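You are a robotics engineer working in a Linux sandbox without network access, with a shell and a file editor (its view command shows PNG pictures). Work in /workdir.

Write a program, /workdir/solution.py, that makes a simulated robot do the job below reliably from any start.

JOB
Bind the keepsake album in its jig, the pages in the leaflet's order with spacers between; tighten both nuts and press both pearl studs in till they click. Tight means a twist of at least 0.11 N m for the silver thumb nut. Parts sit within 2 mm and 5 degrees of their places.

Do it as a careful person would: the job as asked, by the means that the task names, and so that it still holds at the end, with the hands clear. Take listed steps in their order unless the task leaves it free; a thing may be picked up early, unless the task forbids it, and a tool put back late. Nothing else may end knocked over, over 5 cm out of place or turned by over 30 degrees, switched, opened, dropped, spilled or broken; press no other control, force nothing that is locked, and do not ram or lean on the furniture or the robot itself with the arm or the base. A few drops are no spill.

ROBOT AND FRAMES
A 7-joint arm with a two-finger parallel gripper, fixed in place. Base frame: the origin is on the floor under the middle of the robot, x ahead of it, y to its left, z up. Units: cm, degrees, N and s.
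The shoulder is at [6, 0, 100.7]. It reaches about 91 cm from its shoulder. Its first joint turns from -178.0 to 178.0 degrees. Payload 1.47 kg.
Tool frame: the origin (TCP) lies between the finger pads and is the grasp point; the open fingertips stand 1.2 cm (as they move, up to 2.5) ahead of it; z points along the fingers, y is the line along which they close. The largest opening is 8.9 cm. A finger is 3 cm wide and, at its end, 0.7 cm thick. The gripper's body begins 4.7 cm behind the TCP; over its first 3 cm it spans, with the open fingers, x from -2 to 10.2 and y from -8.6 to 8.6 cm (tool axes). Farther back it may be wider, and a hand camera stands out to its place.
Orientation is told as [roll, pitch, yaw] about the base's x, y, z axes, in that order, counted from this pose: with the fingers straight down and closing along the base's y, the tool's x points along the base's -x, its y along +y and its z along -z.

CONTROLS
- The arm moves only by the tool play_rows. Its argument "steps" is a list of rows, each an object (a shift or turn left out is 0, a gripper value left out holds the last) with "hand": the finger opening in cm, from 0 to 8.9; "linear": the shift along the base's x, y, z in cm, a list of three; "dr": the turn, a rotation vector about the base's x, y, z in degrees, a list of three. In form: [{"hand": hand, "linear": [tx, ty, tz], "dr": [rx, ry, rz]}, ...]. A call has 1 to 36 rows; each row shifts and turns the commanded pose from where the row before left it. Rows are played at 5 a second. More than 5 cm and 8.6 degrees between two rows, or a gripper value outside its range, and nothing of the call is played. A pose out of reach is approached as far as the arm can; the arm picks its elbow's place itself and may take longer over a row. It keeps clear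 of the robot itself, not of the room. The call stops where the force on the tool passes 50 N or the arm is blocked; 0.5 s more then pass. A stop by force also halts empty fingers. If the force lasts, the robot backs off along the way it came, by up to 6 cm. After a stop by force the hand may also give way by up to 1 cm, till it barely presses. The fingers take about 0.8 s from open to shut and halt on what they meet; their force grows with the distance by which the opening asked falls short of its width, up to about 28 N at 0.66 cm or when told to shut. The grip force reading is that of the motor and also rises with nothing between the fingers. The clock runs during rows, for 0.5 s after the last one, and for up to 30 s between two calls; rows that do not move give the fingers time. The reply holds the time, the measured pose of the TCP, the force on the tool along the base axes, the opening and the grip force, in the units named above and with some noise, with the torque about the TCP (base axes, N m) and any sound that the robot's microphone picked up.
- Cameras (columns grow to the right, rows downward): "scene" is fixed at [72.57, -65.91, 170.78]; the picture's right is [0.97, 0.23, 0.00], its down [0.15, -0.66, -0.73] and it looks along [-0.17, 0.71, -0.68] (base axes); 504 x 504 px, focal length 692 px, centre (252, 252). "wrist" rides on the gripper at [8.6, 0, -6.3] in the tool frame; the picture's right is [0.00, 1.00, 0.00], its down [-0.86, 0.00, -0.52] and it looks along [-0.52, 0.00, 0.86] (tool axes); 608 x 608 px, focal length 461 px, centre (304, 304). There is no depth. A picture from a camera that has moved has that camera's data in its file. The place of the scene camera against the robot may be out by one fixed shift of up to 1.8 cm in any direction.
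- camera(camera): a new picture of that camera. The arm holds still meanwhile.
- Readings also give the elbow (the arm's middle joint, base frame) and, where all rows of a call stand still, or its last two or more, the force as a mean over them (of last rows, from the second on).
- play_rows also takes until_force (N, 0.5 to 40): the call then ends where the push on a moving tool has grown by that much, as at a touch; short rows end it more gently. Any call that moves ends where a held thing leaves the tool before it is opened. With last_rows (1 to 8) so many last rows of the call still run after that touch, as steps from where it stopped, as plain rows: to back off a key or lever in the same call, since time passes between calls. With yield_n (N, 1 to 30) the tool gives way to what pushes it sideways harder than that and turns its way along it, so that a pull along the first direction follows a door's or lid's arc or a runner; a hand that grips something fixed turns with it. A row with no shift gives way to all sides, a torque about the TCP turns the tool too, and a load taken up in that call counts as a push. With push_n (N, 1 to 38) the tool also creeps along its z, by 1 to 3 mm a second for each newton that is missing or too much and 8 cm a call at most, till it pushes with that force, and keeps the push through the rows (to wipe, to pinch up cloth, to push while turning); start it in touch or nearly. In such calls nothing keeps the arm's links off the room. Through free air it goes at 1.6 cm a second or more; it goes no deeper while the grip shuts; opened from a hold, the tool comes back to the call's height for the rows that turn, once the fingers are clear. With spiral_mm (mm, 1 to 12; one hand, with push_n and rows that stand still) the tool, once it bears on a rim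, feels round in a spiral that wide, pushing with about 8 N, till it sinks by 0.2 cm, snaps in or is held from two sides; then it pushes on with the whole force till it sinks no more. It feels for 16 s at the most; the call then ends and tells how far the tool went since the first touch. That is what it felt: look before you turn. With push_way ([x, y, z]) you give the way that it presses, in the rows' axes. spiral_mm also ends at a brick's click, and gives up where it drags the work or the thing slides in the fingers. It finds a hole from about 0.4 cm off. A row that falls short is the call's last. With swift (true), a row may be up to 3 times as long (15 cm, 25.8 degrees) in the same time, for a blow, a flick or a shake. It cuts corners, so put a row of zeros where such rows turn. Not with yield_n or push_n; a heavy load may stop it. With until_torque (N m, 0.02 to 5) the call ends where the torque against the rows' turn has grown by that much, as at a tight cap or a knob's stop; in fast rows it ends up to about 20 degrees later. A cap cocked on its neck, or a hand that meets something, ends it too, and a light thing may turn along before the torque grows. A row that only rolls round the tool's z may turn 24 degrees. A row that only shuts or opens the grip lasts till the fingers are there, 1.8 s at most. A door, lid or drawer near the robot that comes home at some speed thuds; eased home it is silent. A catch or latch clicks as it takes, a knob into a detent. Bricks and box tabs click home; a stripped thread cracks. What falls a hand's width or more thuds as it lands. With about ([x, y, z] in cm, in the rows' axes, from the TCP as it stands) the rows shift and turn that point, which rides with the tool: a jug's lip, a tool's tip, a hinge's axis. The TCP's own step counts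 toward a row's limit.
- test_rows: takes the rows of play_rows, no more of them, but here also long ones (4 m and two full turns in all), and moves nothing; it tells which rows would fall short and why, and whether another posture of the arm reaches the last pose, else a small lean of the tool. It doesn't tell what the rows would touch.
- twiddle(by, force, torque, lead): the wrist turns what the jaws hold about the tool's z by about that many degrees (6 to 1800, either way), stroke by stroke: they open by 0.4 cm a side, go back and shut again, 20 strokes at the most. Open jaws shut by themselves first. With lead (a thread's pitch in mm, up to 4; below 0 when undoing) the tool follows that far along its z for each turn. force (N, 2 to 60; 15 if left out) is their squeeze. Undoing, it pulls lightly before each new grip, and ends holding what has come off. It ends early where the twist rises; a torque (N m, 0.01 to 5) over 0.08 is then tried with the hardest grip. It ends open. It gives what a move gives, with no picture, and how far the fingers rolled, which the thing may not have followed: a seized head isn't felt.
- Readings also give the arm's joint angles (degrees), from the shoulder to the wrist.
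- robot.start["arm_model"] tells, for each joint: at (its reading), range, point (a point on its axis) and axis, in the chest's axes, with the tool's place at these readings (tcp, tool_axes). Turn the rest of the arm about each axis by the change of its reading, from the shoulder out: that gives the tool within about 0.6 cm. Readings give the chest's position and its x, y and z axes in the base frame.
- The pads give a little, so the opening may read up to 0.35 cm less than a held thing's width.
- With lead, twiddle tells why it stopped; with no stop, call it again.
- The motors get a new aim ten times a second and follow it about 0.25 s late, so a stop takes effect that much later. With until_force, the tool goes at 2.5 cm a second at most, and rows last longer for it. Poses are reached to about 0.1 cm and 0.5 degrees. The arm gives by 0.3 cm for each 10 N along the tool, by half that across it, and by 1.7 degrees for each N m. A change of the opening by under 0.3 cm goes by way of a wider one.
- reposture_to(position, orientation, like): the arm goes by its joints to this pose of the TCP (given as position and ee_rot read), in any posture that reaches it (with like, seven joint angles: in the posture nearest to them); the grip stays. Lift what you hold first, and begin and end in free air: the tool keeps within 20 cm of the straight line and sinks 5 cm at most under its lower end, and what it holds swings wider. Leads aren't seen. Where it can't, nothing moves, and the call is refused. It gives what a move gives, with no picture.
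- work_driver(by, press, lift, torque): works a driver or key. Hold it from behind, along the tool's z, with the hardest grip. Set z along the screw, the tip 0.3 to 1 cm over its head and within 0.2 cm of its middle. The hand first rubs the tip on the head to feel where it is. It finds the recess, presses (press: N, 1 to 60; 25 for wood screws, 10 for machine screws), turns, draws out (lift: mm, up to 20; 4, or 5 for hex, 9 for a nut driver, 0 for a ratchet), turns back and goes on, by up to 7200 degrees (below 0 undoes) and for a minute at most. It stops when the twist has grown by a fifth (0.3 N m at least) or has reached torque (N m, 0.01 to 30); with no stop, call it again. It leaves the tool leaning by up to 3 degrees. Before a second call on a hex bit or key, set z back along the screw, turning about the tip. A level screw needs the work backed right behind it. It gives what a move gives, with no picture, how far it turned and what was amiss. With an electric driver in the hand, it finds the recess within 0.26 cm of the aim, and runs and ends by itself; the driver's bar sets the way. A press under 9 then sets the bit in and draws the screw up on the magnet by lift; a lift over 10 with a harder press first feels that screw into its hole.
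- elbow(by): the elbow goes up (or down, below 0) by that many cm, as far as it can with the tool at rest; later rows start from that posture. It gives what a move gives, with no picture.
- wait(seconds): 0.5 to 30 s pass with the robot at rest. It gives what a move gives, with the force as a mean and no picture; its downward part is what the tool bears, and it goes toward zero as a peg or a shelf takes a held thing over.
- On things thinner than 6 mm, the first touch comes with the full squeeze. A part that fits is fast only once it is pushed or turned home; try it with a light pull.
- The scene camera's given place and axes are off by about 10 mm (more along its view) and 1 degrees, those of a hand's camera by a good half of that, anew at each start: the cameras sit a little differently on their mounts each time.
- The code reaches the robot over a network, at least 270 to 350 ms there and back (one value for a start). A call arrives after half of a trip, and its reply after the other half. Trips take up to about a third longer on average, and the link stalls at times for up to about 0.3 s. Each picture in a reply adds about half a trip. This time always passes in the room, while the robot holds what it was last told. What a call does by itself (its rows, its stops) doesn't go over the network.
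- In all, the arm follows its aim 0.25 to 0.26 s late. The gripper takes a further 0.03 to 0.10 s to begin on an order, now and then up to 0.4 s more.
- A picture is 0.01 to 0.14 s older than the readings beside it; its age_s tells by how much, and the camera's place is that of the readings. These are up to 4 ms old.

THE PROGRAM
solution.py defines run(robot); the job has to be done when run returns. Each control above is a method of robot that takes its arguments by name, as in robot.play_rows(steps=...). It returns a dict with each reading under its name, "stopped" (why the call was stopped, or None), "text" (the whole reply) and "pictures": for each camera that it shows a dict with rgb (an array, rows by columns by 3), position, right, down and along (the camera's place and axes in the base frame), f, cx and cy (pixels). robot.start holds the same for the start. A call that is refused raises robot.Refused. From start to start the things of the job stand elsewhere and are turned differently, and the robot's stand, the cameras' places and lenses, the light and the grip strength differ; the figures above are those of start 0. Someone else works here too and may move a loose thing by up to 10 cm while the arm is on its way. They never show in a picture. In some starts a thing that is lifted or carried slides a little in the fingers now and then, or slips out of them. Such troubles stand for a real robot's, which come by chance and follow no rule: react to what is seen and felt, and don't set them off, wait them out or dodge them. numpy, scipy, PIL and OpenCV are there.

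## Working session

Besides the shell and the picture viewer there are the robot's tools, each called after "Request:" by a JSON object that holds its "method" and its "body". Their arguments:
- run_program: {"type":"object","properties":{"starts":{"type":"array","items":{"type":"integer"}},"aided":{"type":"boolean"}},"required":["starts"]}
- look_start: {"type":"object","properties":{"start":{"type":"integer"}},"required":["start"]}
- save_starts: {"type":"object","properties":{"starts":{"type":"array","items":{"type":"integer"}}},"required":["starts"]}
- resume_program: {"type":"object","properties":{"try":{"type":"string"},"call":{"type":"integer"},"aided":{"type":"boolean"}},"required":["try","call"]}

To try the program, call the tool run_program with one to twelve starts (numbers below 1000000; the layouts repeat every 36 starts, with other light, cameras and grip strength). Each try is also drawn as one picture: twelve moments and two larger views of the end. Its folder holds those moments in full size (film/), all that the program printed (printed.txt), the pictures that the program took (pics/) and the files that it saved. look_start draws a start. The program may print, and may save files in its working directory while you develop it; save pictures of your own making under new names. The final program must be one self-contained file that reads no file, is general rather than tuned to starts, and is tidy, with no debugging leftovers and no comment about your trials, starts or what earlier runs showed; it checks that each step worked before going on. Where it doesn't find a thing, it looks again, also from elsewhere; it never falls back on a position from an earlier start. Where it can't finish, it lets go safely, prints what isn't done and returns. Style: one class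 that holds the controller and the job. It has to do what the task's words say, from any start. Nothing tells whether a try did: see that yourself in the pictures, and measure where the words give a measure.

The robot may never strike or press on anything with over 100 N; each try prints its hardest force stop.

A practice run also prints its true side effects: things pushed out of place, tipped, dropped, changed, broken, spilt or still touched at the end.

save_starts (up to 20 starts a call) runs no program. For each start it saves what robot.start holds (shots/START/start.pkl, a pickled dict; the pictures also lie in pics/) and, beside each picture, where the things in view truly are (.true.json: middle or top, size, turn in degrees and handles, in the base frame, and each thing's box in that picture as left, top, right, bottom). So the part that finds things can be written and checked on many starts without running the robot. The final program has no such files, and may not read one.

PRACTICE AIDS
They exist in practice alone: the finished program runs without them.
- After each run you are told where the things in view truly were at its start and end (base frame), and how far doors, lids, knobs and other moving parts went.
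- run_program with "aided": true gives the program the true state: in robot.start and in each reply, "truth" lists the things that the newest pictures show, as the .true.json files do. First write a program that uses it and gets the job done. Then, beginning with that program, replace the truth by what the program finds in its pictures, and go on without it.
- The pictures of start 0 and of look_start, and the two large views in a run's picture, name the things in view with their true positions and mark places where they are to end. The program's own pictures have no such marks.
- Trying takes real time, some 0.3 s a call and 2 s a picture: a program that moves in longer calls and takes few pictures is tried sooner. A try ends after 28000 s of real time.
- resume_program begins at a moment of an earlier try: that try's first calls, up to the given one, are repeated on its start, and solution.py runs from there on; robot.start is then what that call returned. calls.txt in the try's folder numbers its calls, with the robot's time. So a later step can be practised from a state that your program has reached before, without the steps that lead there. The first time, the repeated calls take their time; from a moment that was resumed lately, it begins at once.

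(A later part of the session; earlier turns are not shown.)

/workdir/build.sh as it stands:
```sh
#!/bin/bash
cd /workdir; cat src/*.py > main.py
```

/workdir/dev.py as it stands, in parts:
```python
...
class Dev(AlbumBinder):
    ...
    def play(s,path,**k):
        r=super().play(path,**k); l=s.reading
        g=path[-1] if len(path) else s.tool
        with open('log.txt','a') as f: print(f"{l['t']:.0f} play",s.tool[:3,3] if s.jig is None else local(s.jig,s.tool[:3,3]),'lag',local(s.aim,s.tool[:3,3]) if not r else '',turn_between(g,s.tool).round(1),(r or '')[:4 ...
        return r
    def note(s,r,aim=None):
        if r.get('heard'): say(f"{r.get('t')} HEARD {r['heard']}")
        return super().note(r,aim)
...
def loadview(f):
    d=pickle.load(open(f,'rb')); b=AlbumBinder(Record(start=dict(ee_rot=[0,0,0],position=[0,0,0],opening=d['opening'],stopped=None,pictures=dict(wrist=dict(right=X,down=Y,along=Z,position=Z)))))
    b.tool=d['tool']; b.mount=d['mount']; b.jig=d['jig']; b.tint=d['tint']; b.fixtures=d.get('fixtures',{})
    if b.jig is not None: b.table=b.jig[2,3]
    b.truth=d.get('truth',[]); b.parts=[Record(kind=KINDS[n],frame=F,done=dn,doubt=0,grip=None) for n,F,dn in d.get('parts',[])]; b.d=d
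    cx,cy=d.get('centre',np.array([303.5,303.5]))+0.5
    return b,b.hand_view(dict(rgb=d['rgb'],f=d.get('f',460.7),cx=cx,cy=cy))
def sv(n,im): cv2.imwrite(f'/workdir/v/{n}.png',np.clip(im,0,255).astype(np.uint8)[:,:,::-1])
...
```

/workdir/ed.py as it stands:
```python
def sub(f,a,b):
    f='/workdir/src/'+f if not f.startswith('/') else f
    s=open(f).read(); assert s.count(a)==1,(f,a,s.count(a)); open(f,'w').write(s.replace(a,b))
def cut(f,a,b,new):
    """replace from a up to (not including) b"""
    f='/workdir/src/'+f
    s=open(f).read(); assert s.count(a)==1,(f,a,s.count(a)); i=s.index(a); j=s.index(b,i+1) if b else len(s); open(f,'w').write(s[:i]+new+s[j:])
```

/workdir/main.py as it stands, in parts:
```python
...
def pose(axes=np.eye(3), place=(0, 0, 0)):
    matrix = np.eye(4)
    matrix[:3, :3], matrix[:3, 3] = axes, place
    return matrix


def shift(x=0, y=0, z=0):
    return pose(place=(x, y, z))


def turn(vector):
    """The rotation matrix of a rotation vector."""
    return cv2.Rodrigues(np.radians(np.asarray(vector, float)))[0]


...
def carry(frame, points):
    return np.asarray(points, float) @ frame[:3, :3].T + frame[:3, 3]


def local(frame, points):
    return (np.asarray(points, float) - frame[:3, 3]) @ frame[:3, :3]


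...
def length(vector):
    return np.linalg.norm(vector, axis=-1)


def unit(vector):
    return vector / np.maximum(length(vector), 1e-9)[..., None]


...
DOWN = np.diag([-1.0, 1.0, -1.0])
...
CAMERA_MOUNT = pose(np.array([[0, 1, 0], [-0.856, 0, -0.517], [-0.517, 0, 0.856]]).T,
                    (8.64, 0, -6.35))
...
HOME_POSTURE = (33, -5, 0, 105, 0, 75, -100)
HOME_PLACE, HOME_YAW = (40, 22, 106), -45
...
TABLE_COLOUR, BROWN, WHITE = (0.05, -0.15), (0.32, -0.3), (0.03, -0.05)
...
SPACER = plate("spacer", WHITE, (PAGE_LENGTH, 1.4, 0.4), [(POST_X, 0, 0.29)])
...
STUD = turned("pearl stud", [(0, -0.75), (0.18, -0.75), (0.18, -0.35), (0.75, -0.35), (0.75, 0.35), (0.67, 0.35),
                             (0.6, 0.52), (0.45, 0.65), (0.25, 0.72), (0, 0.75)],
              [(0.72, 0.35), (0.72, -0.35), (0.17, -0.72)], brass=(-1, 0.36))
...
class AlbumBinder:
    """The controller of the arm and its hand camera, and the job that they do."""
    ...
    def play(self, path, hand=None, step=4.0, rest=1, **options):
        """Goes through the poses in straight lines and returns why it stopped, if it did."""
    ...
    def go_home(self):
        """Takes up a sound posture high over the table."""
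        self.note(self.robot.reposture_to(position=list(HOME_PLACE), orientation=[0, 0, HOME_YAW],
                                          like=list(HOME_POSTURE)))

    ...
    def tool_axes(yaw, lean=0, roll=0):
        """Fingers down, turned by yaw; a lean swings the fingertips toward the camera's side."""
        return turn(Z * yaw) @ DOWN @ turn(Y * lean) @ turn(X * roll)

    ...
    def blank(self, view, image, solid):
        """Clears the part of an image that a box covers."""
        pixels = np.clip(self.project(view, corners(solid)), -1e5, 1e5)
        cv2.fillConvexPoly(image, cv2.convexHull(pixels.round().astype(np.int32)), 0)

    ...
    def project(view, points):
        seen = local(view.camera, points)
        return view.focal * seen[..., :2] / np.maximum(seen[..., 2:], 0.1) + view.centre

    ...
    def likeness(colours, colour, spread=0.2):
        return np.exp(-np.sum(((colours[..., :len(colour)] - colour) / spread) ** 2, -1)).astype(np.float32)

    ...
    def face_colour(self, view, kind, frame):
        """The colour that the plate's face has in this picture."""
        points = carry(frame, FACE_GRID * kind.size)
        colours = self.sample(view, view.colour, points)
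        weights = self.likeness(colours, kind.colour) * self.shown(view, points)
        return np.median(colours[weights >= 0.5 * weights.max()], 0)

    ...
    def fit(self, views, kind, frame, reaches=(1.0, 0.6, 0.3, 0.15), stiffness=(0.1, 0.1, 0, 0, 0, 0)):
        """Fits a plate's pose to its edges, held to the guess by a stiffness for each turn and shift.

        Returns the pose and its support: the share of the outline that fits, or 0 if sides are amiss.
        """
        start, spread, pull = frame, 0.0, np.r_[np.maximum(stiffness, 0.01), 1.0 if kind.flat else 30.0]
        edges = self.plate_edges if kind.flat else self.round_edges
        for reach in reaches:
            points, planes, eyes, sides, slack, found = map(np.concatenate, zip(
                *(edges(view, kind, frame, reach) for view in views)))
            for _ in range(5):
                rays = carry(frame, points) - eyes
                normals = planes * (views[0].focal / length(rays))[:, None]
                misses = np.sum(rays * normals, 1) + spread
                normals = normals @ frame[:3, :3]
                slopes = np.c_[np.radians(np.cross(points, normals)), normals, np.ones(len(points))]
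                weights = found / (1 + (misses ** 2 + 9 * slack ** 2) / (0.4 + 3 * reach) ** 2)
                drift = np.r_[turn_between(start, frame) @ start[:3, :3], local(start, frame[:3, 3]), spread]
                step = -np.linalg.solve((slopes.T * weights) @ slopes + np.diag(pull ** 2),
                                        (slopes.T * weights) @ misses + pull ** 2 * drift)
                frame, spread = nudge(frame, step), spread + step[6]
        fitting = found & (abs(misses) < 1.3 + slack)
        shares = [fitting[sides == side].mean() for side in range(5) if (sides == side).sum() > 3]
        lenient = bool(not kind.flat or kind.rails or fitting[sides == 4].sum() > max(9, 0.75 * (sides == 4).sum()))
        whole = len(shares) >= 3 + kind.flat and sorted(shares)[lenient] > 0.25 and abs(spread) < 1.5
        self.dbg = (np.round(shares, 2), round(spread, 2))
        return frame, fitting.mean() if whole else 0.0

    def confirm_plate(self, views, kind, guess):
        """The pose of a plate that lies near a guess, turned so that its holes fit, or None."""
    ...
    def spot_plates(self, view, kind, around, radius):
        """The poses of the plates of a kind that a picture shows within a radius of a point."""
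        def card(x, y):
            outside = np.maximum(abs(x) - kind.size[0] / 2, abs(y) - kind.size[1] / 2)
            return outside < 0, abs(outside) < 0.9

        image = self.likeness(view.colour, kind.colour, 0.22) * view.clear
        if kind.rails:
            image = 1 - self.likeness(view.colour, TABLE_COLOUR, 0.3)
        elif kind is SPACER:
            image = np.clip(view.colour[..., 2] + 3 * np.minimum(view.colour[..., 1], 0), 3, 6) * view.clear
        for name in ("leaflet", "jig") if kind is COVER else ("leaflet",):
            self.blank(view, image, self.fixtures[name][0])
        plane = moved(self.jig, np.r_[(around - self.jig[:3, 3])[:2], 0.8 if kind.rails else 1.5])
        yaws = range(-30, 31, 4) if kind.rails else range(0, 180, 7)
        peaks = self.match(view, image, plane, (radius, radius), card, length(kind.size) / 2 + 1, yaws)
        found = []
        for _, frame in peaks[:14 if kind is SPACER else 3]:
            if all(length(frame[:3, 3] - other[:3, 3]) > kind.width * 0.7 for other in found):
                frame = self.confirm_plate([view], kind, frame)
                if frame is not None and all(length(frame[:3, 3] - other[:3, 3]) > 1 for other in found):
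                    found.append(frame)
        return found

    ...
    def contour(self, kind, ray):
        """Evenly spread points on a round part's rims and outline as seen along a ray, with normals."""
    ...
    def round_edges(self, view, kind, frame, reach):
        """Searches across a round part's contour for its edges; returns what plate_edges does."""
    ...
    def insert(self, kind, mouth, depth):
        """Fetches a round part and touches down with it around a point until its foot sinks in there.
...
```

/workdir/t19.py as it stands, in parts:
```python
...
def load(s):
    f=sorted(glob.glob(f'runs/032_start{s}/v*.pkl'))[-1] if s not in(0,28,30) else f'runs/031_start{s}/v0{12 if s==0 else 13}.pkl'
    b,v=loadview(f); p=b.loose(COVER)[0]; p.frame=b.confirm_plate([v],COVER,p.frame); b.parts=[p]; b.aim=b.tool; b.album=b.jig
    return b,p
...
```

```bash
cd /workdir && grep -E "view_album|tighten|insert|lifts|front cover" runs/037_start117/steps.txt | sed 's/  */ /g' | cut -c1-130; echo; awk '$1>=541 && $1<=562' runs/037_start114/log.txt | sed 's/  */ /g' | cut -c1-150; echo; awk '$1>=1316 && $1<=1432 && /play/' runs/037_start139/log.txt | sed 's/  */ /g;s/lag.*o / /' | cut -c1-120 | awk 'NR%2==1'
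```

```text
579 v47 pick: None front cover [31.55 7.99 1.6 ] yaw -179.1 tilt [21.2 3.7]
586 v48 examine: True front cover [31.62 7.98 1.61] yaw -179.1 tilt [20.7 3.7]
586 v48 pick: None front cover [31.62 7.98 1.61] yaw -179.1 tilt [20.7 3.7]
586 v48 pick: None front cover [31.62 7.98 1.61] yaw -179.1 tilt [20.7 3.7]
617 v49 lose: front cover was [31.62 7.98 1.61] now [[29.3, 3.3, 0.8]]
637 v50 grip_at: True front cover [29.27 3.24 0.87] yaw -158.2 tilt [ 5.3 -2. ] lean 7 yaw -203 d0.35 o5.18 [ 0.08 -0.09 2.03] pit
669 v52 on_posts: front cover [-0.04 -0.04 0.01] yaw -0.2 tilt [-0.3 0.1] [0.92 1. 1. 0.83 0.96]
717 v54 view_album: [0.02 0.08 4.87] yaw 0.1 tilt [-0. 0.3]
770 v60 insert: True thumb nut mouth [-3.56 2.02 5.73] foot [-3.58 2.05 5.33]
946 v60 tighten: True [-3.58 1.96 11.99] joints allow a turn about the tool's z of: [210.0, -180.0]
961 v62 view_album: [-0.05 0.12 4.89] yaw 0.3 tilt [-2.8 -0.1]
1024 v70 lifts_album: True
1024 v70 insert: True thumb nut mouth [3.61 2.06 5.65] foot [3.6 1.97 5.74]
1198 v70 tighten: True [ 3.65 1.89 12.39] joints allow a turn about the tool's z of: [120.0, -290.0]
1224 v70 tighten: True [-3.52 1.96 11.91] joints allow a turn about the tool's z of: [190.0, -230.0]
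1236 v72 view_album: [-0.06 0.08 5.15] yaw 1.0 tilt [0.7 0. ]
1296 v78 insert: True pearl stud mouth [-3.95 -0.89 5.14] foot [-3.96 -0.88 4.79]
1312 v80 view_album: [-0.06 0.05 5.06] yaw 0.9 tilt [ 0.8 -0. ]
1371 v86 insert: True pearl stud mouth [ 3.85 -0.8 5.05] foot [ 3.85 -0.77 4.81]
1387 v88 view_album: [-0.05 0.15 5.09] yaw 0.2 tilt [0.9 0.3]

541 play [-5.5 -9.04 13.41] lag [ 0.01 0.1 -0.04] [-0.1 -0.1 -0.1] F [0.0, 0.0, -0.5] o 8.88 [ 66 6 -26 137 -48 14 69]
541 v44 on_posts: purple page [ 0.01 -0.01 0.1 ] yaw -0.2 tilt [-0. -0.5] [0.83 1. 0.83 0.92 1. ]
547 play [-18.83 4.43 10.13] lag [0.09 0.15 0.03] [-0.2 -0. 0.1] F [0.1, -0.5, 1.0] o 2.62 [ 65 45 -15 74 5 63 93]
549 play [-18.53 4.44 5.81] lag [0.17 0.18 0. ] [-0.3 -0. -0.2] F [0.4, -0.8, -0.2] o 2.62 [ 61 48 -12 76 9 58 89]
551 play [-18.72 4.56 5.2 ] lag [0.16 0.23 0.01] [-0.2 -0.2 -0.3] F [-0.5, 0.0, -0.7] o 2.62 [ 61 48 -12 76 10 56 89]
554 play [-18.74 4.73 4.29] lag [ 0.14 0.11 -0.06] [ 0.1 -0.1 -0.2] F [0.1, -0.1, -1.1] o 2.62 [ 61 50 -11 76 10 56 88]
556 play [-18.77 4.58 3.97] lag [0. 0. 0.] stopped in row 3: the held thing left th F [0.2, 0.2, -0.2] o 0.01 [ 61 50 -11 76 10 56 88]
557 play [-18.75 4.56 4.52] lag [0.02 0.02 0.05] [-0.1 -0.1 0. ] F [-1.6, -0.5, -0.5] o 0.01 [ 61 49 -11 76 10 57 88]
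558 play [-18.75 4.52 6.91] lag [0.01 0.06 0.06] [-0.1 -0.1 0. ] F [-0.5, -0.4, 0.5] o 0.01 [ 61 47 -12 75 9 59 89]
560 play [-18.75 4.51 6.89] lag [0.02 0.06 0.08] [0. 0. 0.] F [0.3, 0.0, -0.4] o 2.08 [ 61 47 -12 75 9 59 89]
560 v45 grip_at: False spacer [-18.67 4.56 1.5 ] yaw 4.1 tilt [-0.1 -0.9] lean 1 yaw -221 d0.45 o2.08 [ 0.07 -0.04 1.83] pitch -0.3 roll 0.2
560 v45 pick: False spacer [-18.67 4.56 1.5 ] yaw 4.1 tilt [-0.1 -0.9]

1316 play [-28.49 14.95 9.13]  8.91 [-118 -49 168 81 11 20 2]
1344 play [-22.61 20.06 8.83]  2.75 [-110 -68 150 57 -39 36 92]
1354 play [-22.71 20.27 3.76]  2.75 [-111 -76 149 52 -37 35 94]
1358 play [-22.69 20.02 2.74]  1.52 [-110 -77 148 52 -37 34 96]
1361 play [-22.76 20.18 5.71]  1.52 [-111 -73 150 54 -39 35 95]
1373 play [ 0.59 -11.18 5.94]  1.52 [-175 -47 169 106 -95 -58 34]
1379 play [ 0.69 -11.14 2.85]  1.52 [-155 -59 146 104 -79 -74 32]
1383 play [ 0.69 -11.19 7.87]  2.36 [-152 -52 142 106 -83 -75 37]
1390 play [ 6.62 -16.06 8.59]  8.92 [-158 -30 151 115 -109 -38 75]
1396 play [ -2.52 -18.57 8.84]  8.92 [-154 -29 151 118 -115 -49 55]
1412 play [ 0.01 -10.05 9.01]  2.7 [-148 -56 160 57 -162 -70 119]
1420 play [ 0.11 -10. 4.31]  2.7 [-143 -61 148 60 -150 -66 112]
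1424 play [ 0.01 -10.06 3.22]  1.46 [-140 -64 142 61 -142 -66 108]
1427 play [ -0.06 -10.05 6.23]  1.46 [-140 -62 139 60 -142 -70 108]
1431 play [ 1.17 -7.36 7.74]  1.46 [-149 -77 133 26 -135 -85 130]
```

```bash
cd /workdir && cat > t24.py <<'EOF'
import sys,re,glob,numpy as np
for r in sorted(glob.glob(f'runs/{sys.argv[1]}_start*')):
    J=[];T=[]
    for l in open(r+'/log.txt'):
        m=re.search(r'^(\d+) play.*\[([-\d ]+)\]$',l)
        if m: J.append([int(x) for x in m.group(2).split()]); T.append(int(m.group(1)))
    J=np.array(J);T=np.array(T)
    f=lambda m:f"{m.sum()}@{T[m][:1]}"
    print(r[5:],len(J),'min',J.min(0),'max',J.max(0),'shoulder',f(J[:,0]<-70),'wrist',f(J[:,5]<0))
EOF
python t24.py 037; python t24.py 035; grep -E "twiddle|tighten|view_album" runs/035_start25/steps.txt | sed 's/  */ /g' | cut -c1-230; python - <<'EOF'
import pickle
st=pickle.load(open('/workdir/shots/0/start.pkl','rb')); print(st['arm_model'])
EOF
```

```text
037_start108 391 min [ -57  -27  -70   36  -74    0 -128] max [139  76  67 146  66  99 101] shoulder 0@[] wrist 0@[]
037_start110 524 min [-160  -62  -50   38  -73    2 -130] max [ 67  78 176 174  77  91 132] shoulder 197@[880] wrist 0@[]
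037_start111 451 min [ -17  -67 -173   35  -77    5 -129] max [175  74  88 161  62  89 121] shoulder 0@[] wrist 0@[]
037_start113 372 min [ -14  -51  -47   37  -64   10 -141] max [ 84  72  64 171  73  87 117] shoulder 0@[] wrist 0@[]
037_start114 226 min [  -5  -27  -44   42  -73    8 -114] max [ 97  65  38 143  43  96  98] shoulder 0@[] wrist 0@[]
037_start115 361 min [ -31  -41  -90   47  -77   -6 -133] max [ 91  68  94 173  66  85 104] shoulder 0@[] wrist 2@[660]
037_start117 370 min [ -17  -30  -63   45  -80    2 -127] max [107  62  83 165  66  90 116] shoulder 0@[] wrist 0@[]
037_start119 376 min [ -24  -60  -47   39  -80    4 -145] max [ 98  76  76 181  78  87 109] shoulder 0@[] wrist 0@[]
037_start122 443 min [ -22  -52  -59   42  -70   13 -131] max [ 75  69  46 163  77  87 135] shoulder 0@[] wrist 0@[]
037_start124 445 min [ -16  -26  -73   33  -75    1 -122] max [118  73  39 148  66  94 129] shoulder 0@[] wrist 0@[]
037_start136 384 min [ -26  -49  -52   36  -45    9 -146] max [ 92  82  52 174  82  90 118] shoulder 0@[] wrist 0@[]
037_start139 393 min [-175  -81  -44   22 -173  -85 -139] max [ 64  69 169 168  72 111 135] shoulder 81@[1193] wrist 30@[1371]
035_start1 433 min [ -31  -34  -55   40  -46    3 -133] max [ 88  74  53 156  77  92  96] shoulder 0@[] wrist 0@[]
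035_start10 436 min [-148  -70  -43   35  -75   10 -137] max [ 68  80 176 164  78 106 116] shoulder 201@[673] wrist 0@[]
035_start18 220 min [ -46  -12  -50   33  -76   -5 -134] max [ 91  72  42 138  43  90  97] shoulder 0@[] wrist 4@[297]
035_start2 316 min [ -70  -45  -58   47  -28    8 -134] max [ 78  58  76 161  68  87  98] shoulder 0@[] wrist 0@[]
035_start25 471 min [ -37  -54  -47   34  -84   11 -148] max [115  77  60 181  82  88 118] shoulder 0@[] wrist 0@[]
035_start26 455 min [ -58  -56  -54   41  -72    9 -143] max [ 62  73  90 165  80  86 147] shoulder 0@[] wrist 0@[]
035_start28 306 min [ -31  -46  -49   44  -27   11 -147] max [ 65  61  51 161  71  89  92] shoulder 0@[] wrist 0@[]
035_start3 100 min [  26  -69 -165   42  -79   21 -120] max [172  40  -1 143  52  91 131] shoulder 0@[] wrist 0@[]
035_start30 466 min [-174  -52  -52   33  -66  -10 -170] max [ 68  88 175 162  73  89 111] shoulder 179@[321] wrist 2@[640]
035_start35 305 min [ -49  -32  -42   38  -27    9 -128] max [ 65  69  64 150  68  94  89] shoulder 0@[] wrist 0@[]
035_start4 432 min [ -52  -76 -141   41  -89   -5 -119] max [176  74  72 157  58  97 119] shoulder 0@[] wrist 6@[130]
035_start8 432 min [ -14  -75 -125   39  -72    4 -142] max [175  71  86 172  65 124 169] shoulder 0@[] wrist 0@[]
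747 v62 view_album: [0.07 0.25 4.88] yaw -0.1 tilt [-0.2 -0.4]
952 twiddle [-3.51 2.08 7.87] fingers rolled: 1110.0 | strokes: 7
1027 twiddle [-3.63 2. 7.67] fingers rolled: 943.0 | strokes: 8 | stopped: the twist at the wrist rose to the torque asked for
1029 v85 tighten: True [-3.68 1.97 11.83] joints allow a turn about the tool's z of: [190.0, -210.0]
1037 v87 view_album: [-0.09 0.1 4.91] yaw -0.0 tilt [-0.5 -0.2]
1236 twiddle [3.63 1.99 8.22] fingers rolled: 1110.0 | strokes: 7
1299 twiddle [3.71 1.97 8.04] fingers rolled: 724.0 | strokes: 7 | stopped: the twist at the wrist rose to the torque asked for
1301 v104 tighten: True [ 3.72 1.99 12. ] joints allow a turn about the tool's z of: [190.0, -230.0]
1323 twiddle [-3.66 2.22 7.73] fingers rolled: 2.0 | strokes: 2 | stopped: the twist at the wrist rose to the torque asked for
1325 v104 tighten: True [-3.51 2.21 11.6 ] joints allow a turn about the tool's z of: [220.0, -200.0]
1332 v106 view_album: [-0.1 0.13 4.96] yaw -0.1 tilt [-0.4 -0.4]
1445 v119 view_album: [-0.06 0.13 4.91] yaw -0.0 tilt [-0.2 -0.1]
1517 v127 view_album: [-0.04 0.16 4.92] yaw 0.1 tilt [-0.3 -0.4]
{'at': [63.03, -28.73, 0.77, 141.42, 0.38, 67.38, -116.44], 'range': [[-175.0, 175.0], [-116.0, 118.0], [-175.0, 175.0], [-3.0, 181.0], [-175.0, 175.0], [-95.0, 178.0], [-175.0, 175.0]], 'point': [[6.0, 0.0, 0.0], [6.0, 0.0, 0.0], [-0.39, -12.55, 25.69], [1.64, -8.42, 28.22], [16.99, 22.58, 22.15], [16.99, 22.58, 22.15], [20.37, 29.37, 12.44]], 'axis': [[0.0, 0.0, 1.0], [-0.8913, 0.4535, 0.0], [-0.218, -0.4284, 0.8769], [-0.8965, 0.4429, -0.0065], [0.4109, 0.826, -0.3858], [-0.8954, 0.4452, -0.0004], [-0.0003, -0.0014, -1.0]], 'slides': [False, False, False, False, False, False, False], 'tcp': [20.37, 29.35, -2.54], 'tool_axes': [[-1.0, -0.0001, 0.0003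], [-0.0001, 1.0, -0.0014], [-0.0003, -0.0014, -1.0]]}
```

```bash
cd /workdir && python - <<'EOF'
from dev import *
ims=[]
for r,n in (('037_start122',89),('037_start139',83),('037_start114',45),('037_start114',47)):
    b,v=loadview(f'runs/{r}/v{n:03d}.pkl'); im=v.rgb.copy()
    e=cv2.Canny(np.uint8(v.clear*255),50,100)>0; im[e]=(0,255,0)
    if n in(89,83): im=cv2.resize(im[200:400,204:404],(608,608))
    ims.append(im); print(v.focal,b.d['opening'],local(CAMERA_MOUNT,b.mount[:3,3]))
sv('m',cv2.resize(np.vstack([np.hstack(ims[:2]),np.hstack(ims[2:])]),(1000,1000)))
EOF
```

```text
460.7 1.5 [ 0.09 -0.61  0.85]
460.7 1.47 [-0.18  0.29  0.25]
460.7 2.62 [0.07 0.43 0.41]
460.7 8.85 [0.07 0.43 0.41]
```

View /workdir/v/m.png

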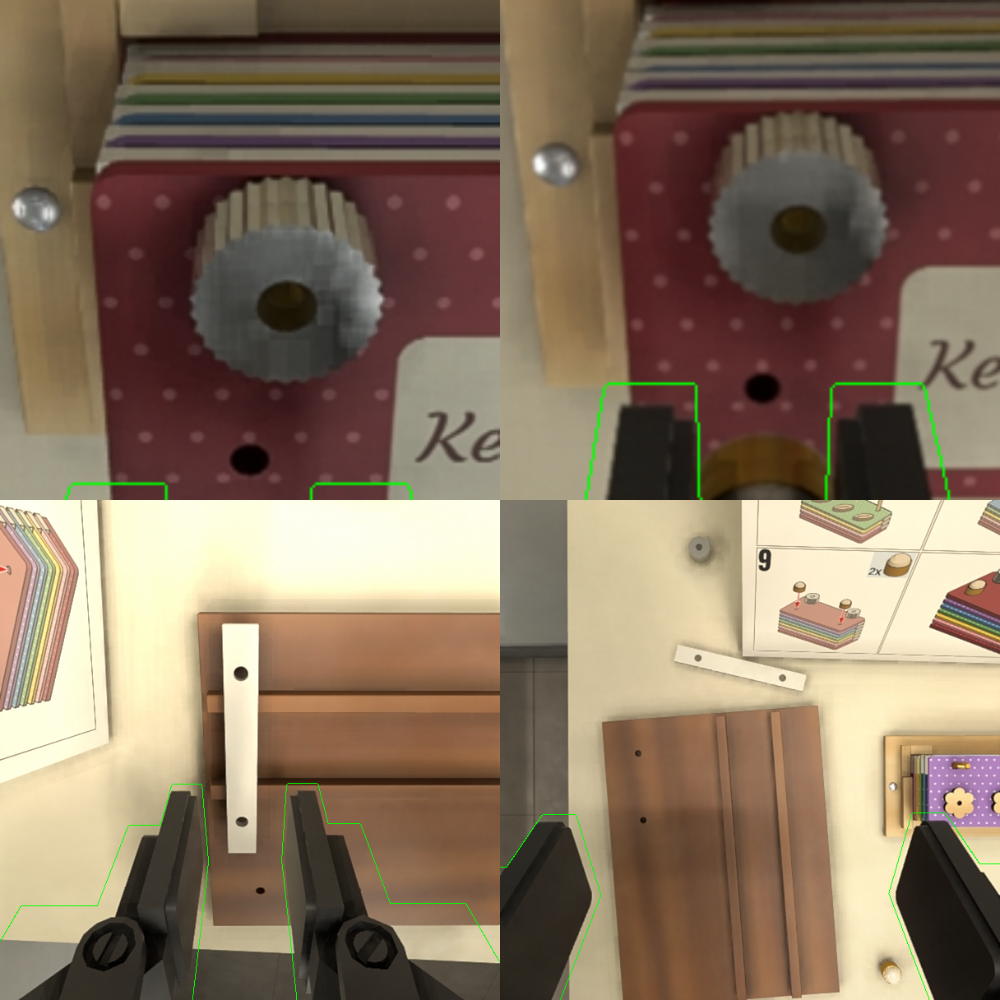

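```bash
cd /workdir && python - <<'EOF'
from dev import *
ims=[]
for r,n in (('037_start122',89),('037_start139',83)):
    b,v=loadview(f'runs/{r}/v{n:03d}.pkl'); im=v.rgb.copy()
    e=cv2.Canny(np.uint8(v.clear*255),50,100)>0; im[e]=(0,255,0)
    F=b.tool@b.d['held'][1]; pts,nor=b.contour(STUD,unit(local(F,v.camera[:3,3])))
    im=cv2.resize(im[360:520,224:384],(480,480))
    for p in b.project(v,carry(F,pts)): cv2.circle(im,tuple(((p-(224,360)+0.5)*3).astype(int)),1,(255,0,0),-1)
    ims.append(im)
    for reach in (0.2,0.12,0.08): print(np.bincount(b.round_edges(v,STUD,F,reach)[3],minlength=4))
b,v=loadview('runs/037_start114/v047.pkl')
image = np.clip(v.colour[..., 2] + 3 * np.minimum(v.colour[..., 1], 0), 3, 6) * v.clear
b.blank(v,image,b.fixtures['leaflet'][0]); ims.append(cv2.resize(np.dstack([(image-3)*90]*3),(480,480)))
sv('m',np.hstack(ims))
t=[t for t in b.truth if 'spacer strip' in t['name']]; print(t)
F=pose(turn(Z*t[-1]['yaw']),np.array(t[-1]['centre'])+0.2*Z)
print(b.face_colour(v,SPACER,F), b.confirm_plate([v],SPACER,F), b.dbg, v.rgb[185,300],v.rgb[215,220])
EOF
```

```text
[ 1  2 12 11]
[ 2  3 13 12]
[ 2  3 13 13]
[ 3  3 12 10]
[ 3  4 14 11]
[ 4  4 14 11]
[{'name': 'spacer strip', 'centre': [57.1, 37.1, 75.2], 'size': [11.0, 1.4, 0.4], 'yaw': -45.0, 'tilt': 0, 'foot_top_z': [75.0, 75.4]}, {'name': 'spacer strip', 'centre': [57.1, 37.1, 75.8], 'size': [11.0, 1.4, 0.4], 'yaw': -45.0, 'tilt': 0, 'foot_top_z': [75.6, 76.0]}, {'name': 'spacer strip', 'centre': [57.1, 37.1, 76.4], 'size': [11.0, 1.4, 0.4], 'yaw': -45.0, 'tilt': 0, 'foot_top_z': [76.2, 76.6]}, {'name': 'spacer strip', 'centre': [57.1, 37.2, 77.0], 'size': [11.0, 1.4, 0.4], 'yaw': -45.0, 'tilt': 0, 'foot_top_z': [76.8, 77.2]}, {'name': 'spacer strip', 'centre': [57.1, 37.2, 77.7], 'size': [11.0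, 1.4, 0.4], 'yaw': -45.0, 'tilt': 0, 'foot_top_z': [77.5, 77.9]}, {'name': 'spacer strip', 'centre': [49.1, 56.5, 74.2], 'size': [11.0, 1.4, 0.4], 'yaw': -58.0, 'tilt': 0, 'foot_top_z': [74.0, 74.4]}]
[ 0.03 -0.08  5.47] [[ 0.52  0.85 -0.   49.13]
 [-0.85  0.52  0.01 56.48]
 [ 0.01 -0.    1.   74.4 ]
 [ 0.    0.    0.    1.  ]] (array([1., 1., 1., 1., 1.]), np.float64(-0.15)) [219. 204. 177.] [220. 203. 163.]
```

View /workdir/v/m.png

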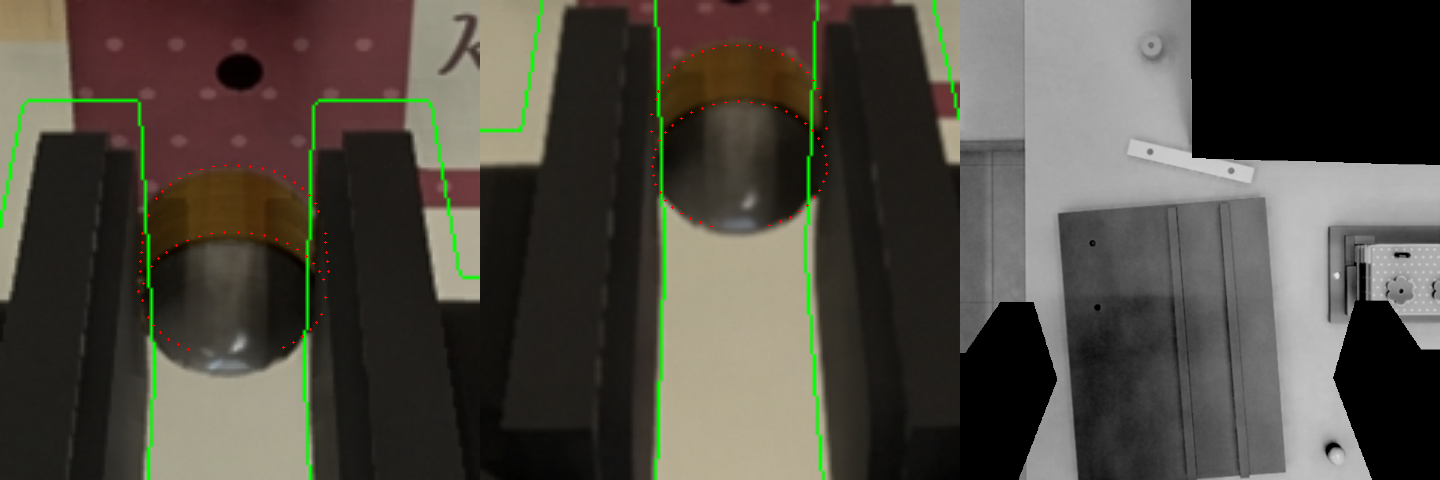

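```bash
cd /workdir && cp main.py main_old.py && python - <<'EOF'
from ed import *
sub('35_plates.py','whole = len(shares) >= 3 + kind.flat and','whole = len(shares) >= (4 if kind.flat else 2) and')
sub('35_plates.py','''            image = np.clip(view.colour[..., 2] + 3 * np.minimum(view.colour[..., 1], 0), 3, 6) * view.clear
''','''            whiteness = view.colour[..., 2] + 3 * np.minimum(view.colour[..., 1], 0)
            ridges = cv2.morphologyEx(whiteness, cv2.MORPH_TOPHAT, np.ones((41, 41)))
            image = np.clip(ridges / 0.3, 0, 1) * self.likeness(view.colour, WHITE) * view.clear
''')
EOF
./build.sh; cat > t25.py <<'EOF'
from dev import *
import glob,time,main_old,sys
tot=np.zeros((2,3),int)
files=['runs/037_start114/v047.pkl']+[f'runs/037_start114/v0{n}.pkl' for n in (48,50)]+[f'{r}/v0{n}.pkl' for r in sorted(glob.glob('runs/037_start*'))+sorted(glob.glob('runs/035_start*'))[:6] for n in (10,11,12)]
for f in files:
    b,v=loadview(f)
    if 'leaflet' not in b.fixtures: continue
    ray=v.camera[:3,2]; spot=v.camera[:3,3]+ray*(b.table-v.camera[2,3])/ray[2]
    T=[np.array(t['centre']) for t in b.truth if t['name']=='spacer strip' and t['centre'][2]<76 and length(local(b.jig,t['centre'])[:2])>5]
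    o=main_old.AlbumBinder.__new__(main_old.AlbumBinder); vars(o).update(vars(b))
    out=[]
    for k,(c,S) in enumerate(((o,main_old.SPACER),(b,SPACER))):
        t=time.time(); r=[F for F in c.spot_plates(v,S,spot,26) if F[2,3]<78 and length(local(b.jig,F[:3,3])[:2])>5]
        good=sum(any(length(F[:3,3]-p)<0.8 for p in T) for F in r); out.append((good,len(r)-good)); tot[k]+=(good,len(r)-good,(time.time()-t)*10)
    if out[0]!=out[1] or out[1][1]: print(f,len(T),out)
print(tot)
EOF
python t25.py 2>&1 | tail -30
```

```text
Traceback (most recent call last):
  File "/workdir/t25.py", line 14, in <module>
    good=sum(any(length(F[:3,3]-p)<0.8 for p in T) for F in r); out.append((good,len(r)-good)); tot[k]+=(good,len(r)-good,(time.time()-t)*10)
                                                                                                ^^^^^^^^^^^^^^^^^^^^^^^^^^^^^^^^^^^^^^^^^^^^^
numpy._core._exceptions._UFuncOutputCastingError: Cannot cast ufunc 'add' output from dtype('float64') to dtype('int64') with casting rule 'same_kind'
```

```bash
cd /workdir && python - <<'EOF'
from dev import *
st=pickle.load(open('shots/0/start.pkl','rb')); m=st['arm_model']
def fk(q):
    T=np.eye(4)
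    for a,p,ax,x in zip(m['at'],m['point'],m['axis'],q):
        T=T@pose(turn(unit(np.array(ax))*(x-a)),p)@shift(*-np.array(p))
    return shift(0,0,100.7)@T@pose(np.array(m['tool_axes']).T,m['tcp'])
for q in ((33,-5,0,105,0,75,-100),(33,0,0,105,0,0,0),(33,0,0,105,0,0,-90),(33,0,0,120,0,0,-90),(33,0,0,120,-180,0,90),(-147,0,180,120,0,0,-90)):
    T=fk(q); print(q,T[:3,3],Rotation.from_matrix(T[:3,:3]@DOWN).as_euler('xyz',degrees=True),T[:3,2])
EOF
```

```text
(33, -5, 0, 105, 0, 75, -100) [ 45.81  25.86 108.1 ] [  4.92  -0.87 -47.03] [ 0.07  0.05 -1.  ]
(33, 0, 0, 105, 0, 0, 0) [ 61.47  36.04 129.56] [   0.02   74.99 -146.97] [ 0.81  0.53 -0.26]
(33, 0, 0, 105, 0, 0, -90) [ 61.47  36.03 129.57] [ 74.99  -0.   -56.99] [ 0.81  0.53 -0.26]
(33, 0, 0, 120, 0, 0, -90) [ 59.64  34.84 113.82] [ 59.99  -0.   -56.99] [ 0.73  0.47 -0.5 ]
(33, 0, 0, 120, -180, 0, 90) [ 53.27  30.7  100.66] [ 60.    -0.01 -57.  ] [ 0.73  0.47 -0.5 ]
(-147, 0, 180, 120, 0, 0, -90) [ 59.64  34.84 113.82] [ 59.99  -0.   -56.99] [ 0.73  0.47 -0.5 ]
```

```bash
cd /workdir && sed -i 's/np.zeros((2,3),int)/np.zeros((2,3))/' t25.py && python t25.py 2>&1 | tail -30
```

```text
runs/037_start114/v047.pkl 1 [(0, 0), (1, 0)]
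runs/037_start114/v048.pkl 1 [(0, 0), (1, 0)]
runs/037_start108/v011.pkl 6 [(0, 0), (2, 0)]
runs/037_start108/v012.pkl 6 [(0, 0), (5, 0)]
runs/037_start111/v012.pkl 6 [(5, 0), (6, 0)]
runs/037_start113/v012.pkl 6 [(5, 0), (6, 0)]
runs/037_start114/v011.pkl 6 [(0, 0), (4, 0)]
runs/037_start114/v012.pkl 6 [(0, 0), (3, 0)]
runs/037_start115/v012.pkl 6 [(3, 0), (6, 1)]
runs/037_start117/v011.pkl 6 [(2, 0), (4, 0)]
runs/037_start117/v012.pkl 6 [(4, 0), (5, 0)]
runs/037_start119/v011.pkl 6 [(2, 0), (4, 0)]
runs/037_start119/v012.pkl 6 [(4, 0), (5, 0)]
runs/037_start122/v011.pkl 6 [(1, 0), (3, 0)]
runs/037_start122/v012.pkl 6 [(4, 0), (4, 2)]
runs/037_start124/v011.pkl 6 [(1, 0), (2, 0)]
runs/037_start139/v011.pkl 6 [(0, 0), (2, 0)]
runs/037_start139/v012.pkl 6 [(4, 1), (4, 1)]
runs/035_start1/v011.pkl 6 [(0, 0), (3, 0)]
runs/035_start1/v012.pkl 6 [(4, 0), (5, 0)]
runs/035_start10/v012.pkl 6 [(0, 0), (1, 0)]
runs/035_start18/v012.pkl 6 [(5, 0), (6, 0)]
runs/035_start25/v012.pkl 6 [(1, 0), (3, 0)]
[[167.     1.   248.75]
 [207.     4.   283.48]]
```

```bash
cd /workdir && cat > solution.py <<'EOF'
import sys; sys.path.insert(0,'/workdir')
from dev import *
def run(robot):
    c=Dev(robot); c.go_home()
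    def rp(p,o,like,name):
        try:
            c.note(robot.reposture_to(position=list(p),orientation=list(o),**({'like':list(like)} if like else {}))); print(name,'ok',np.round(c.reading['joint angles']),c.reading['stopped'],round(c.reading['t'])); return True
        except robot.Refused as e: print(name,'REFUSED',e); return False
    S=((61.5,36,129.6),(75,0,-57))
    for flip in ((-147,0,170,105,-170,-10,100),(33,0,0,105,170,-10,100),(33,0,0,105,-170,-10,100)):
        rp((55,32,116),(65,0,-57),flip,'flip')
        c.play([pose(c.tool_axes(-100),(45,10,105))],step=3); print('low',np.round(c.reading['joint angles']))
        c.play([pose(c.tool_axes(-105),(45,10,96))],step=3); print('low',np.round(c.reading['joint angles']))
        if rp(HOME_PLACE,(0,0,HOME_YAW),HOME_POSTURE,'home') and c.reading['joint angles'][5]>0: continue
        rp(*S,(33,0,0,105,0,0,-90),'straight like') or (rp(*S,None,'straight any') and rp(*S,(33,0,0,105,0,0,-90),'straight like2'))
        rp(HOME_PLACE,(0,0,HOME_YAW),HOME_POSTURE,'home2')
EOF
```

```text
(no output)
```

Request:
{"method": "run_program", "body": {"starts": [139], "aided": true}}

```text
start 139: the program ran to its end; ended at 45 s after 13 calls; force stops 0; side effects: none; picture: runs/038_start139/film.png
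truly, at the start (base frame, cm): spacer strip middle [41.4, 30.5, 75.8], turned -45.0 degrees; pink page middle [83.8, -0.1, 75.9], turned -42.0 degrees; spacer strip middle [44.2, 33.3, 75.8], turned -45.0 degrees; yellow page middle [79.3, 15.1, 75.9], turned -42.0 degrees; spacer strip middle [47.0, 36.1, 75.8], turned -45.0 degrees; green page middle [78.3, -6.2, 75.9], turned -42.0 degrees; spacer strip middle [49.9, 39.0, 75.8], turned -45.0 degrees; blue page middle [73.8, 9.0, 75.9], turned -42.0 degrees; spacer strip middle [52.7, 41.8, 75.8], turned -45.0 degrees; purple page middle [68.3, 2.9, 75.9], turned -42.0 degrees; spacer strip middle [55.5, 44.6, 75.8], turned -45.0 degrees; front cover middle [56.9, 20.6, 74.2], turned -11.0 degrees; silver thumb nut middle [46.3, 22.7, 74.5], turned -81.0 degrees; pearl stud middle [62.5, 59.0, 74.8], turned -91.0 degrees; silver thumb nut middle [32.2, 32.7, 74.5], turned 162.0 degrees; pearl stud middle [31.3, 41.6, 74.8], turned 67.0 degrees
truly, at the end (base frame, cm): spacer strip middle [41.4, 30.5, 75.8], turned -45.0 degrees; pink page middle [83.8, -0.1, 75.9], turned -42.0 degrees; spacer strip middle [44.2, 33.3, 75.8], turned -45.0 degrees; yellow page middle [79.3, 15.1, 75.9], turned -42.0 degrees; spacer strip middle [47.0, 36.1, 75.8], turned -45.0 degrees; green page middle [78.3, -6.2, 75.9], turned -42.0 degrees; spacer strip middle [49.9, 39.0, 75.8], turned -45.0 degrees; blue page middle [73.8, 9.0, 75.9], turned -42.0 degrees; spacer strip middle [52.7, 41.8, 75.8], turned -45.0 degrees; purple page middle [68.3, 2.9, 75.9], turned -42.0 degrees; spacer strip middle [55.5, 44.6, 75.8], turned -45.0 degrees; front cover middle [56.9, 20.6, 74.2], turned -11.0 degrees; silver thumb nut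 middle [46.3, 22.7, 74.5], turned -81.0 degrees; pearl stud middle [62.5, 59.0, 74.8], turned -91.0 degrees; silver thumb nut middle [32.2, 32.7, 74.5], turned 162.0 degrees; pearl stud middle [31.3, 41.6, 74.8], turned 67.0 degrees
flip ok [-137.    2.  169.   99. -176.  -18.   86.] None 7
low [-138.    2.  168.   98. -175.  -22.   87.]
low [-140.    2.  169.   99. -176.  -26.   90.]
home ok [  36.  -14.   -3.  117.   -1.   78. -102.] None 14
flip ok [ 39.  -2.  -5.  99. 176. -18.  94.] None 19
low [  6.  17.  12.  82. 176. -81. 118.]
low [  2.  17.  16.  98. 175. -66. 124.]
home ok [  40.  -14.   -6.  117.   -2.   78. -101.] None 30
flip ok [  -2.   -2.   33.  100. -172.  -17.   82.] None 35
low [-117.  -31.  104.   86. -150.  -87.   87.]
low [-114.  -34.  105.  100. -146.  -74.   87.]
home ok [  35.  -15.   -2.  117.   -1.   78. -102.] None 45
```

```bash
cd /workdir && for r in 037_start108 037_start113 037_start117 037_start124 035_start25; do echo $r; grep -E "twiddle|insert: True thumb" runs/$r/steps.txt | sed 's/  */ /g;s/stopped: the twist at the wrist rose to the torque asked for/STOP/;s/fingers rolled://' | cut -c1-130; done; cat runs/035_start25/calls.txt | tail -5 | cut -c1-200; ls runs/035_start25 | grep -v pkl
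```

```text
037_start108
727 v60 insert: True thumb nut mouth [-3.58 1.95 5.73] foot [-3.57 1.96 5.31]
800 twiddle [-3.58 1.93 7.95]  1090.0 | strokes: 7
867 twiddle [-3.54 2. 7.78]  1070.0 | strokes: 7
901 twiddle [-3.51 2. 7.78]  184.0 | strokes: 4 | STOP
982 v70 insert: True thumb nut mouth [3.63 2. 5.67] foot [3.54 2.08 5.6 ]
1056 twiddle [3.69 1.96 8.41]  1090.0 | strokes: 7
1121 twiddle [3.63 1.97 8.18]  890.0 | strokes: 6
1155 twiddle [3.68 1.95 8.11]  307.0 | strokes: 4 | STOP
1181 twiddle [-3.54 1.91 7.89]  12.0 | strokes: 2 | STOP
037_start113
678 v62 insert: True thumb nut mouth [-3.58 2.02 5.73] foot [-3.58 1.93 5.33]
751 twiddle [-3.51 1.91 8.14]  1100.0 | strokes: 7
819 twiddle [-3.42 1.89 8.11]  1080.0 | strokes: 7
853 twiddle [-3.52 2.02 8.19]  185.0 | strokes: 4 | STOP
921 v70 insert: True thumb nut mouth [3.66 1.99 5.79] foot [3.6 1.96 5.37]
996 twiddle [3.58 1.93 8.09]  1110.0 | strokes: 7
1064 twiddle [3.59 1.87 7.86]  1080.0 | strokes: 7
1090 twiddle [3.6 1.94 7.84]  108.0 | strokes: 3 | STOP
1115 twiddle [-3.55 2.16 7.87]  2.0 | strokes: 2 | STOP
037_start117
770 v60 insert: True thumb nut mouth [-3.56 2.02 5.73] foot [-3.58 2.05 5.33]
843 twiddle [-3.69 2.03 8.12]  1090.0 | strokes: 7
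922 twiddle [-3.59 1.99 7.96]  1080.0 | strokes: 8
944 twiddle [-3.53 2.03 7.96]  28.0 | strokes: 2 | STOP
1024 v70 insert: True thumb nut mouth [3.61 2.06 5.65] foot [3.6 1.97 5.74]
1100 twiddle [3.64 1.93 8.52]  1100.0 | strokes: 7
1170 twiddle [3.66 1.78 8.5 ]  1080.0 | strokes: 7
1196 twiddle [3.61 1.79 8.46]  107.0 | strokes: 3 | STOP
1222 twiddle [-3.51 1.96 7.89]  17.0 | strokes: 2 | STOP
037_start124
745 v64 insert: True thumb nut mouth [-3.66 1.96 5.69] foot [-3.65 1.88 5.32]
819 twiddle [-3.55 2.03 8.14]  1080.0 | strokes: 7
887 twiddle [-3.56 2.12 7.99]  1080.0 | strokes: 7
921 twiddle [-3.54 2.07 7.9 ]  184.0 | strokes: 4 | STOP
1020 v76 insert: True thumb nut mouth [3.63 2.03 5.66] foot [3.77 1.97 5.24]
1097 twiddle [3.61 1.97 7.97]  1090.0 | strokes: 7
1166 twiddle [3.65 1.96 7.82]  1070.0 | strokes: 7
1189 twiddle [3.61 1.98 7.69]  62.0 | strokes: 2 | STOP
1214 twiddle [-3.59 1.86 7.71]  17.0 | strokes: 2 | STOP
035_start25
879 v85 insert: True thumb nut mouth [-3.57 2.17 5.6 ] foot [-3.59 1.89 5.19]
952 twiddle [-3.51 2.08 7.87]  1110.0 | strokes: 7
1027 twiddle [-3.63 2. 7.67]  943.0 | strokes: 8 | STOP
1164 v104 insert: True thumb nut mouth [3.54 2.02 5.7 ] foot [3.52 1.95 5.31]
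1236 twiddle [3.63 1.99 8.22]  1110.0 | strokes: 7
1299 twiddle [3.71 1.97 8.04]  724.0 | strokes: 7 | STOP
1323 twiddle [-3.66 2.22 7.73]  2.0 | strokes: 2 | STOP
617 1517.0 s camera
618 1521.2 s play_rows
619 1521.5 s camera
620 1524.7 s play_rows
621 1527.2 s reposture_to
calls.txt
film
film.png
log.txt
pics
printed.txt
solution.py
steps.txt
```

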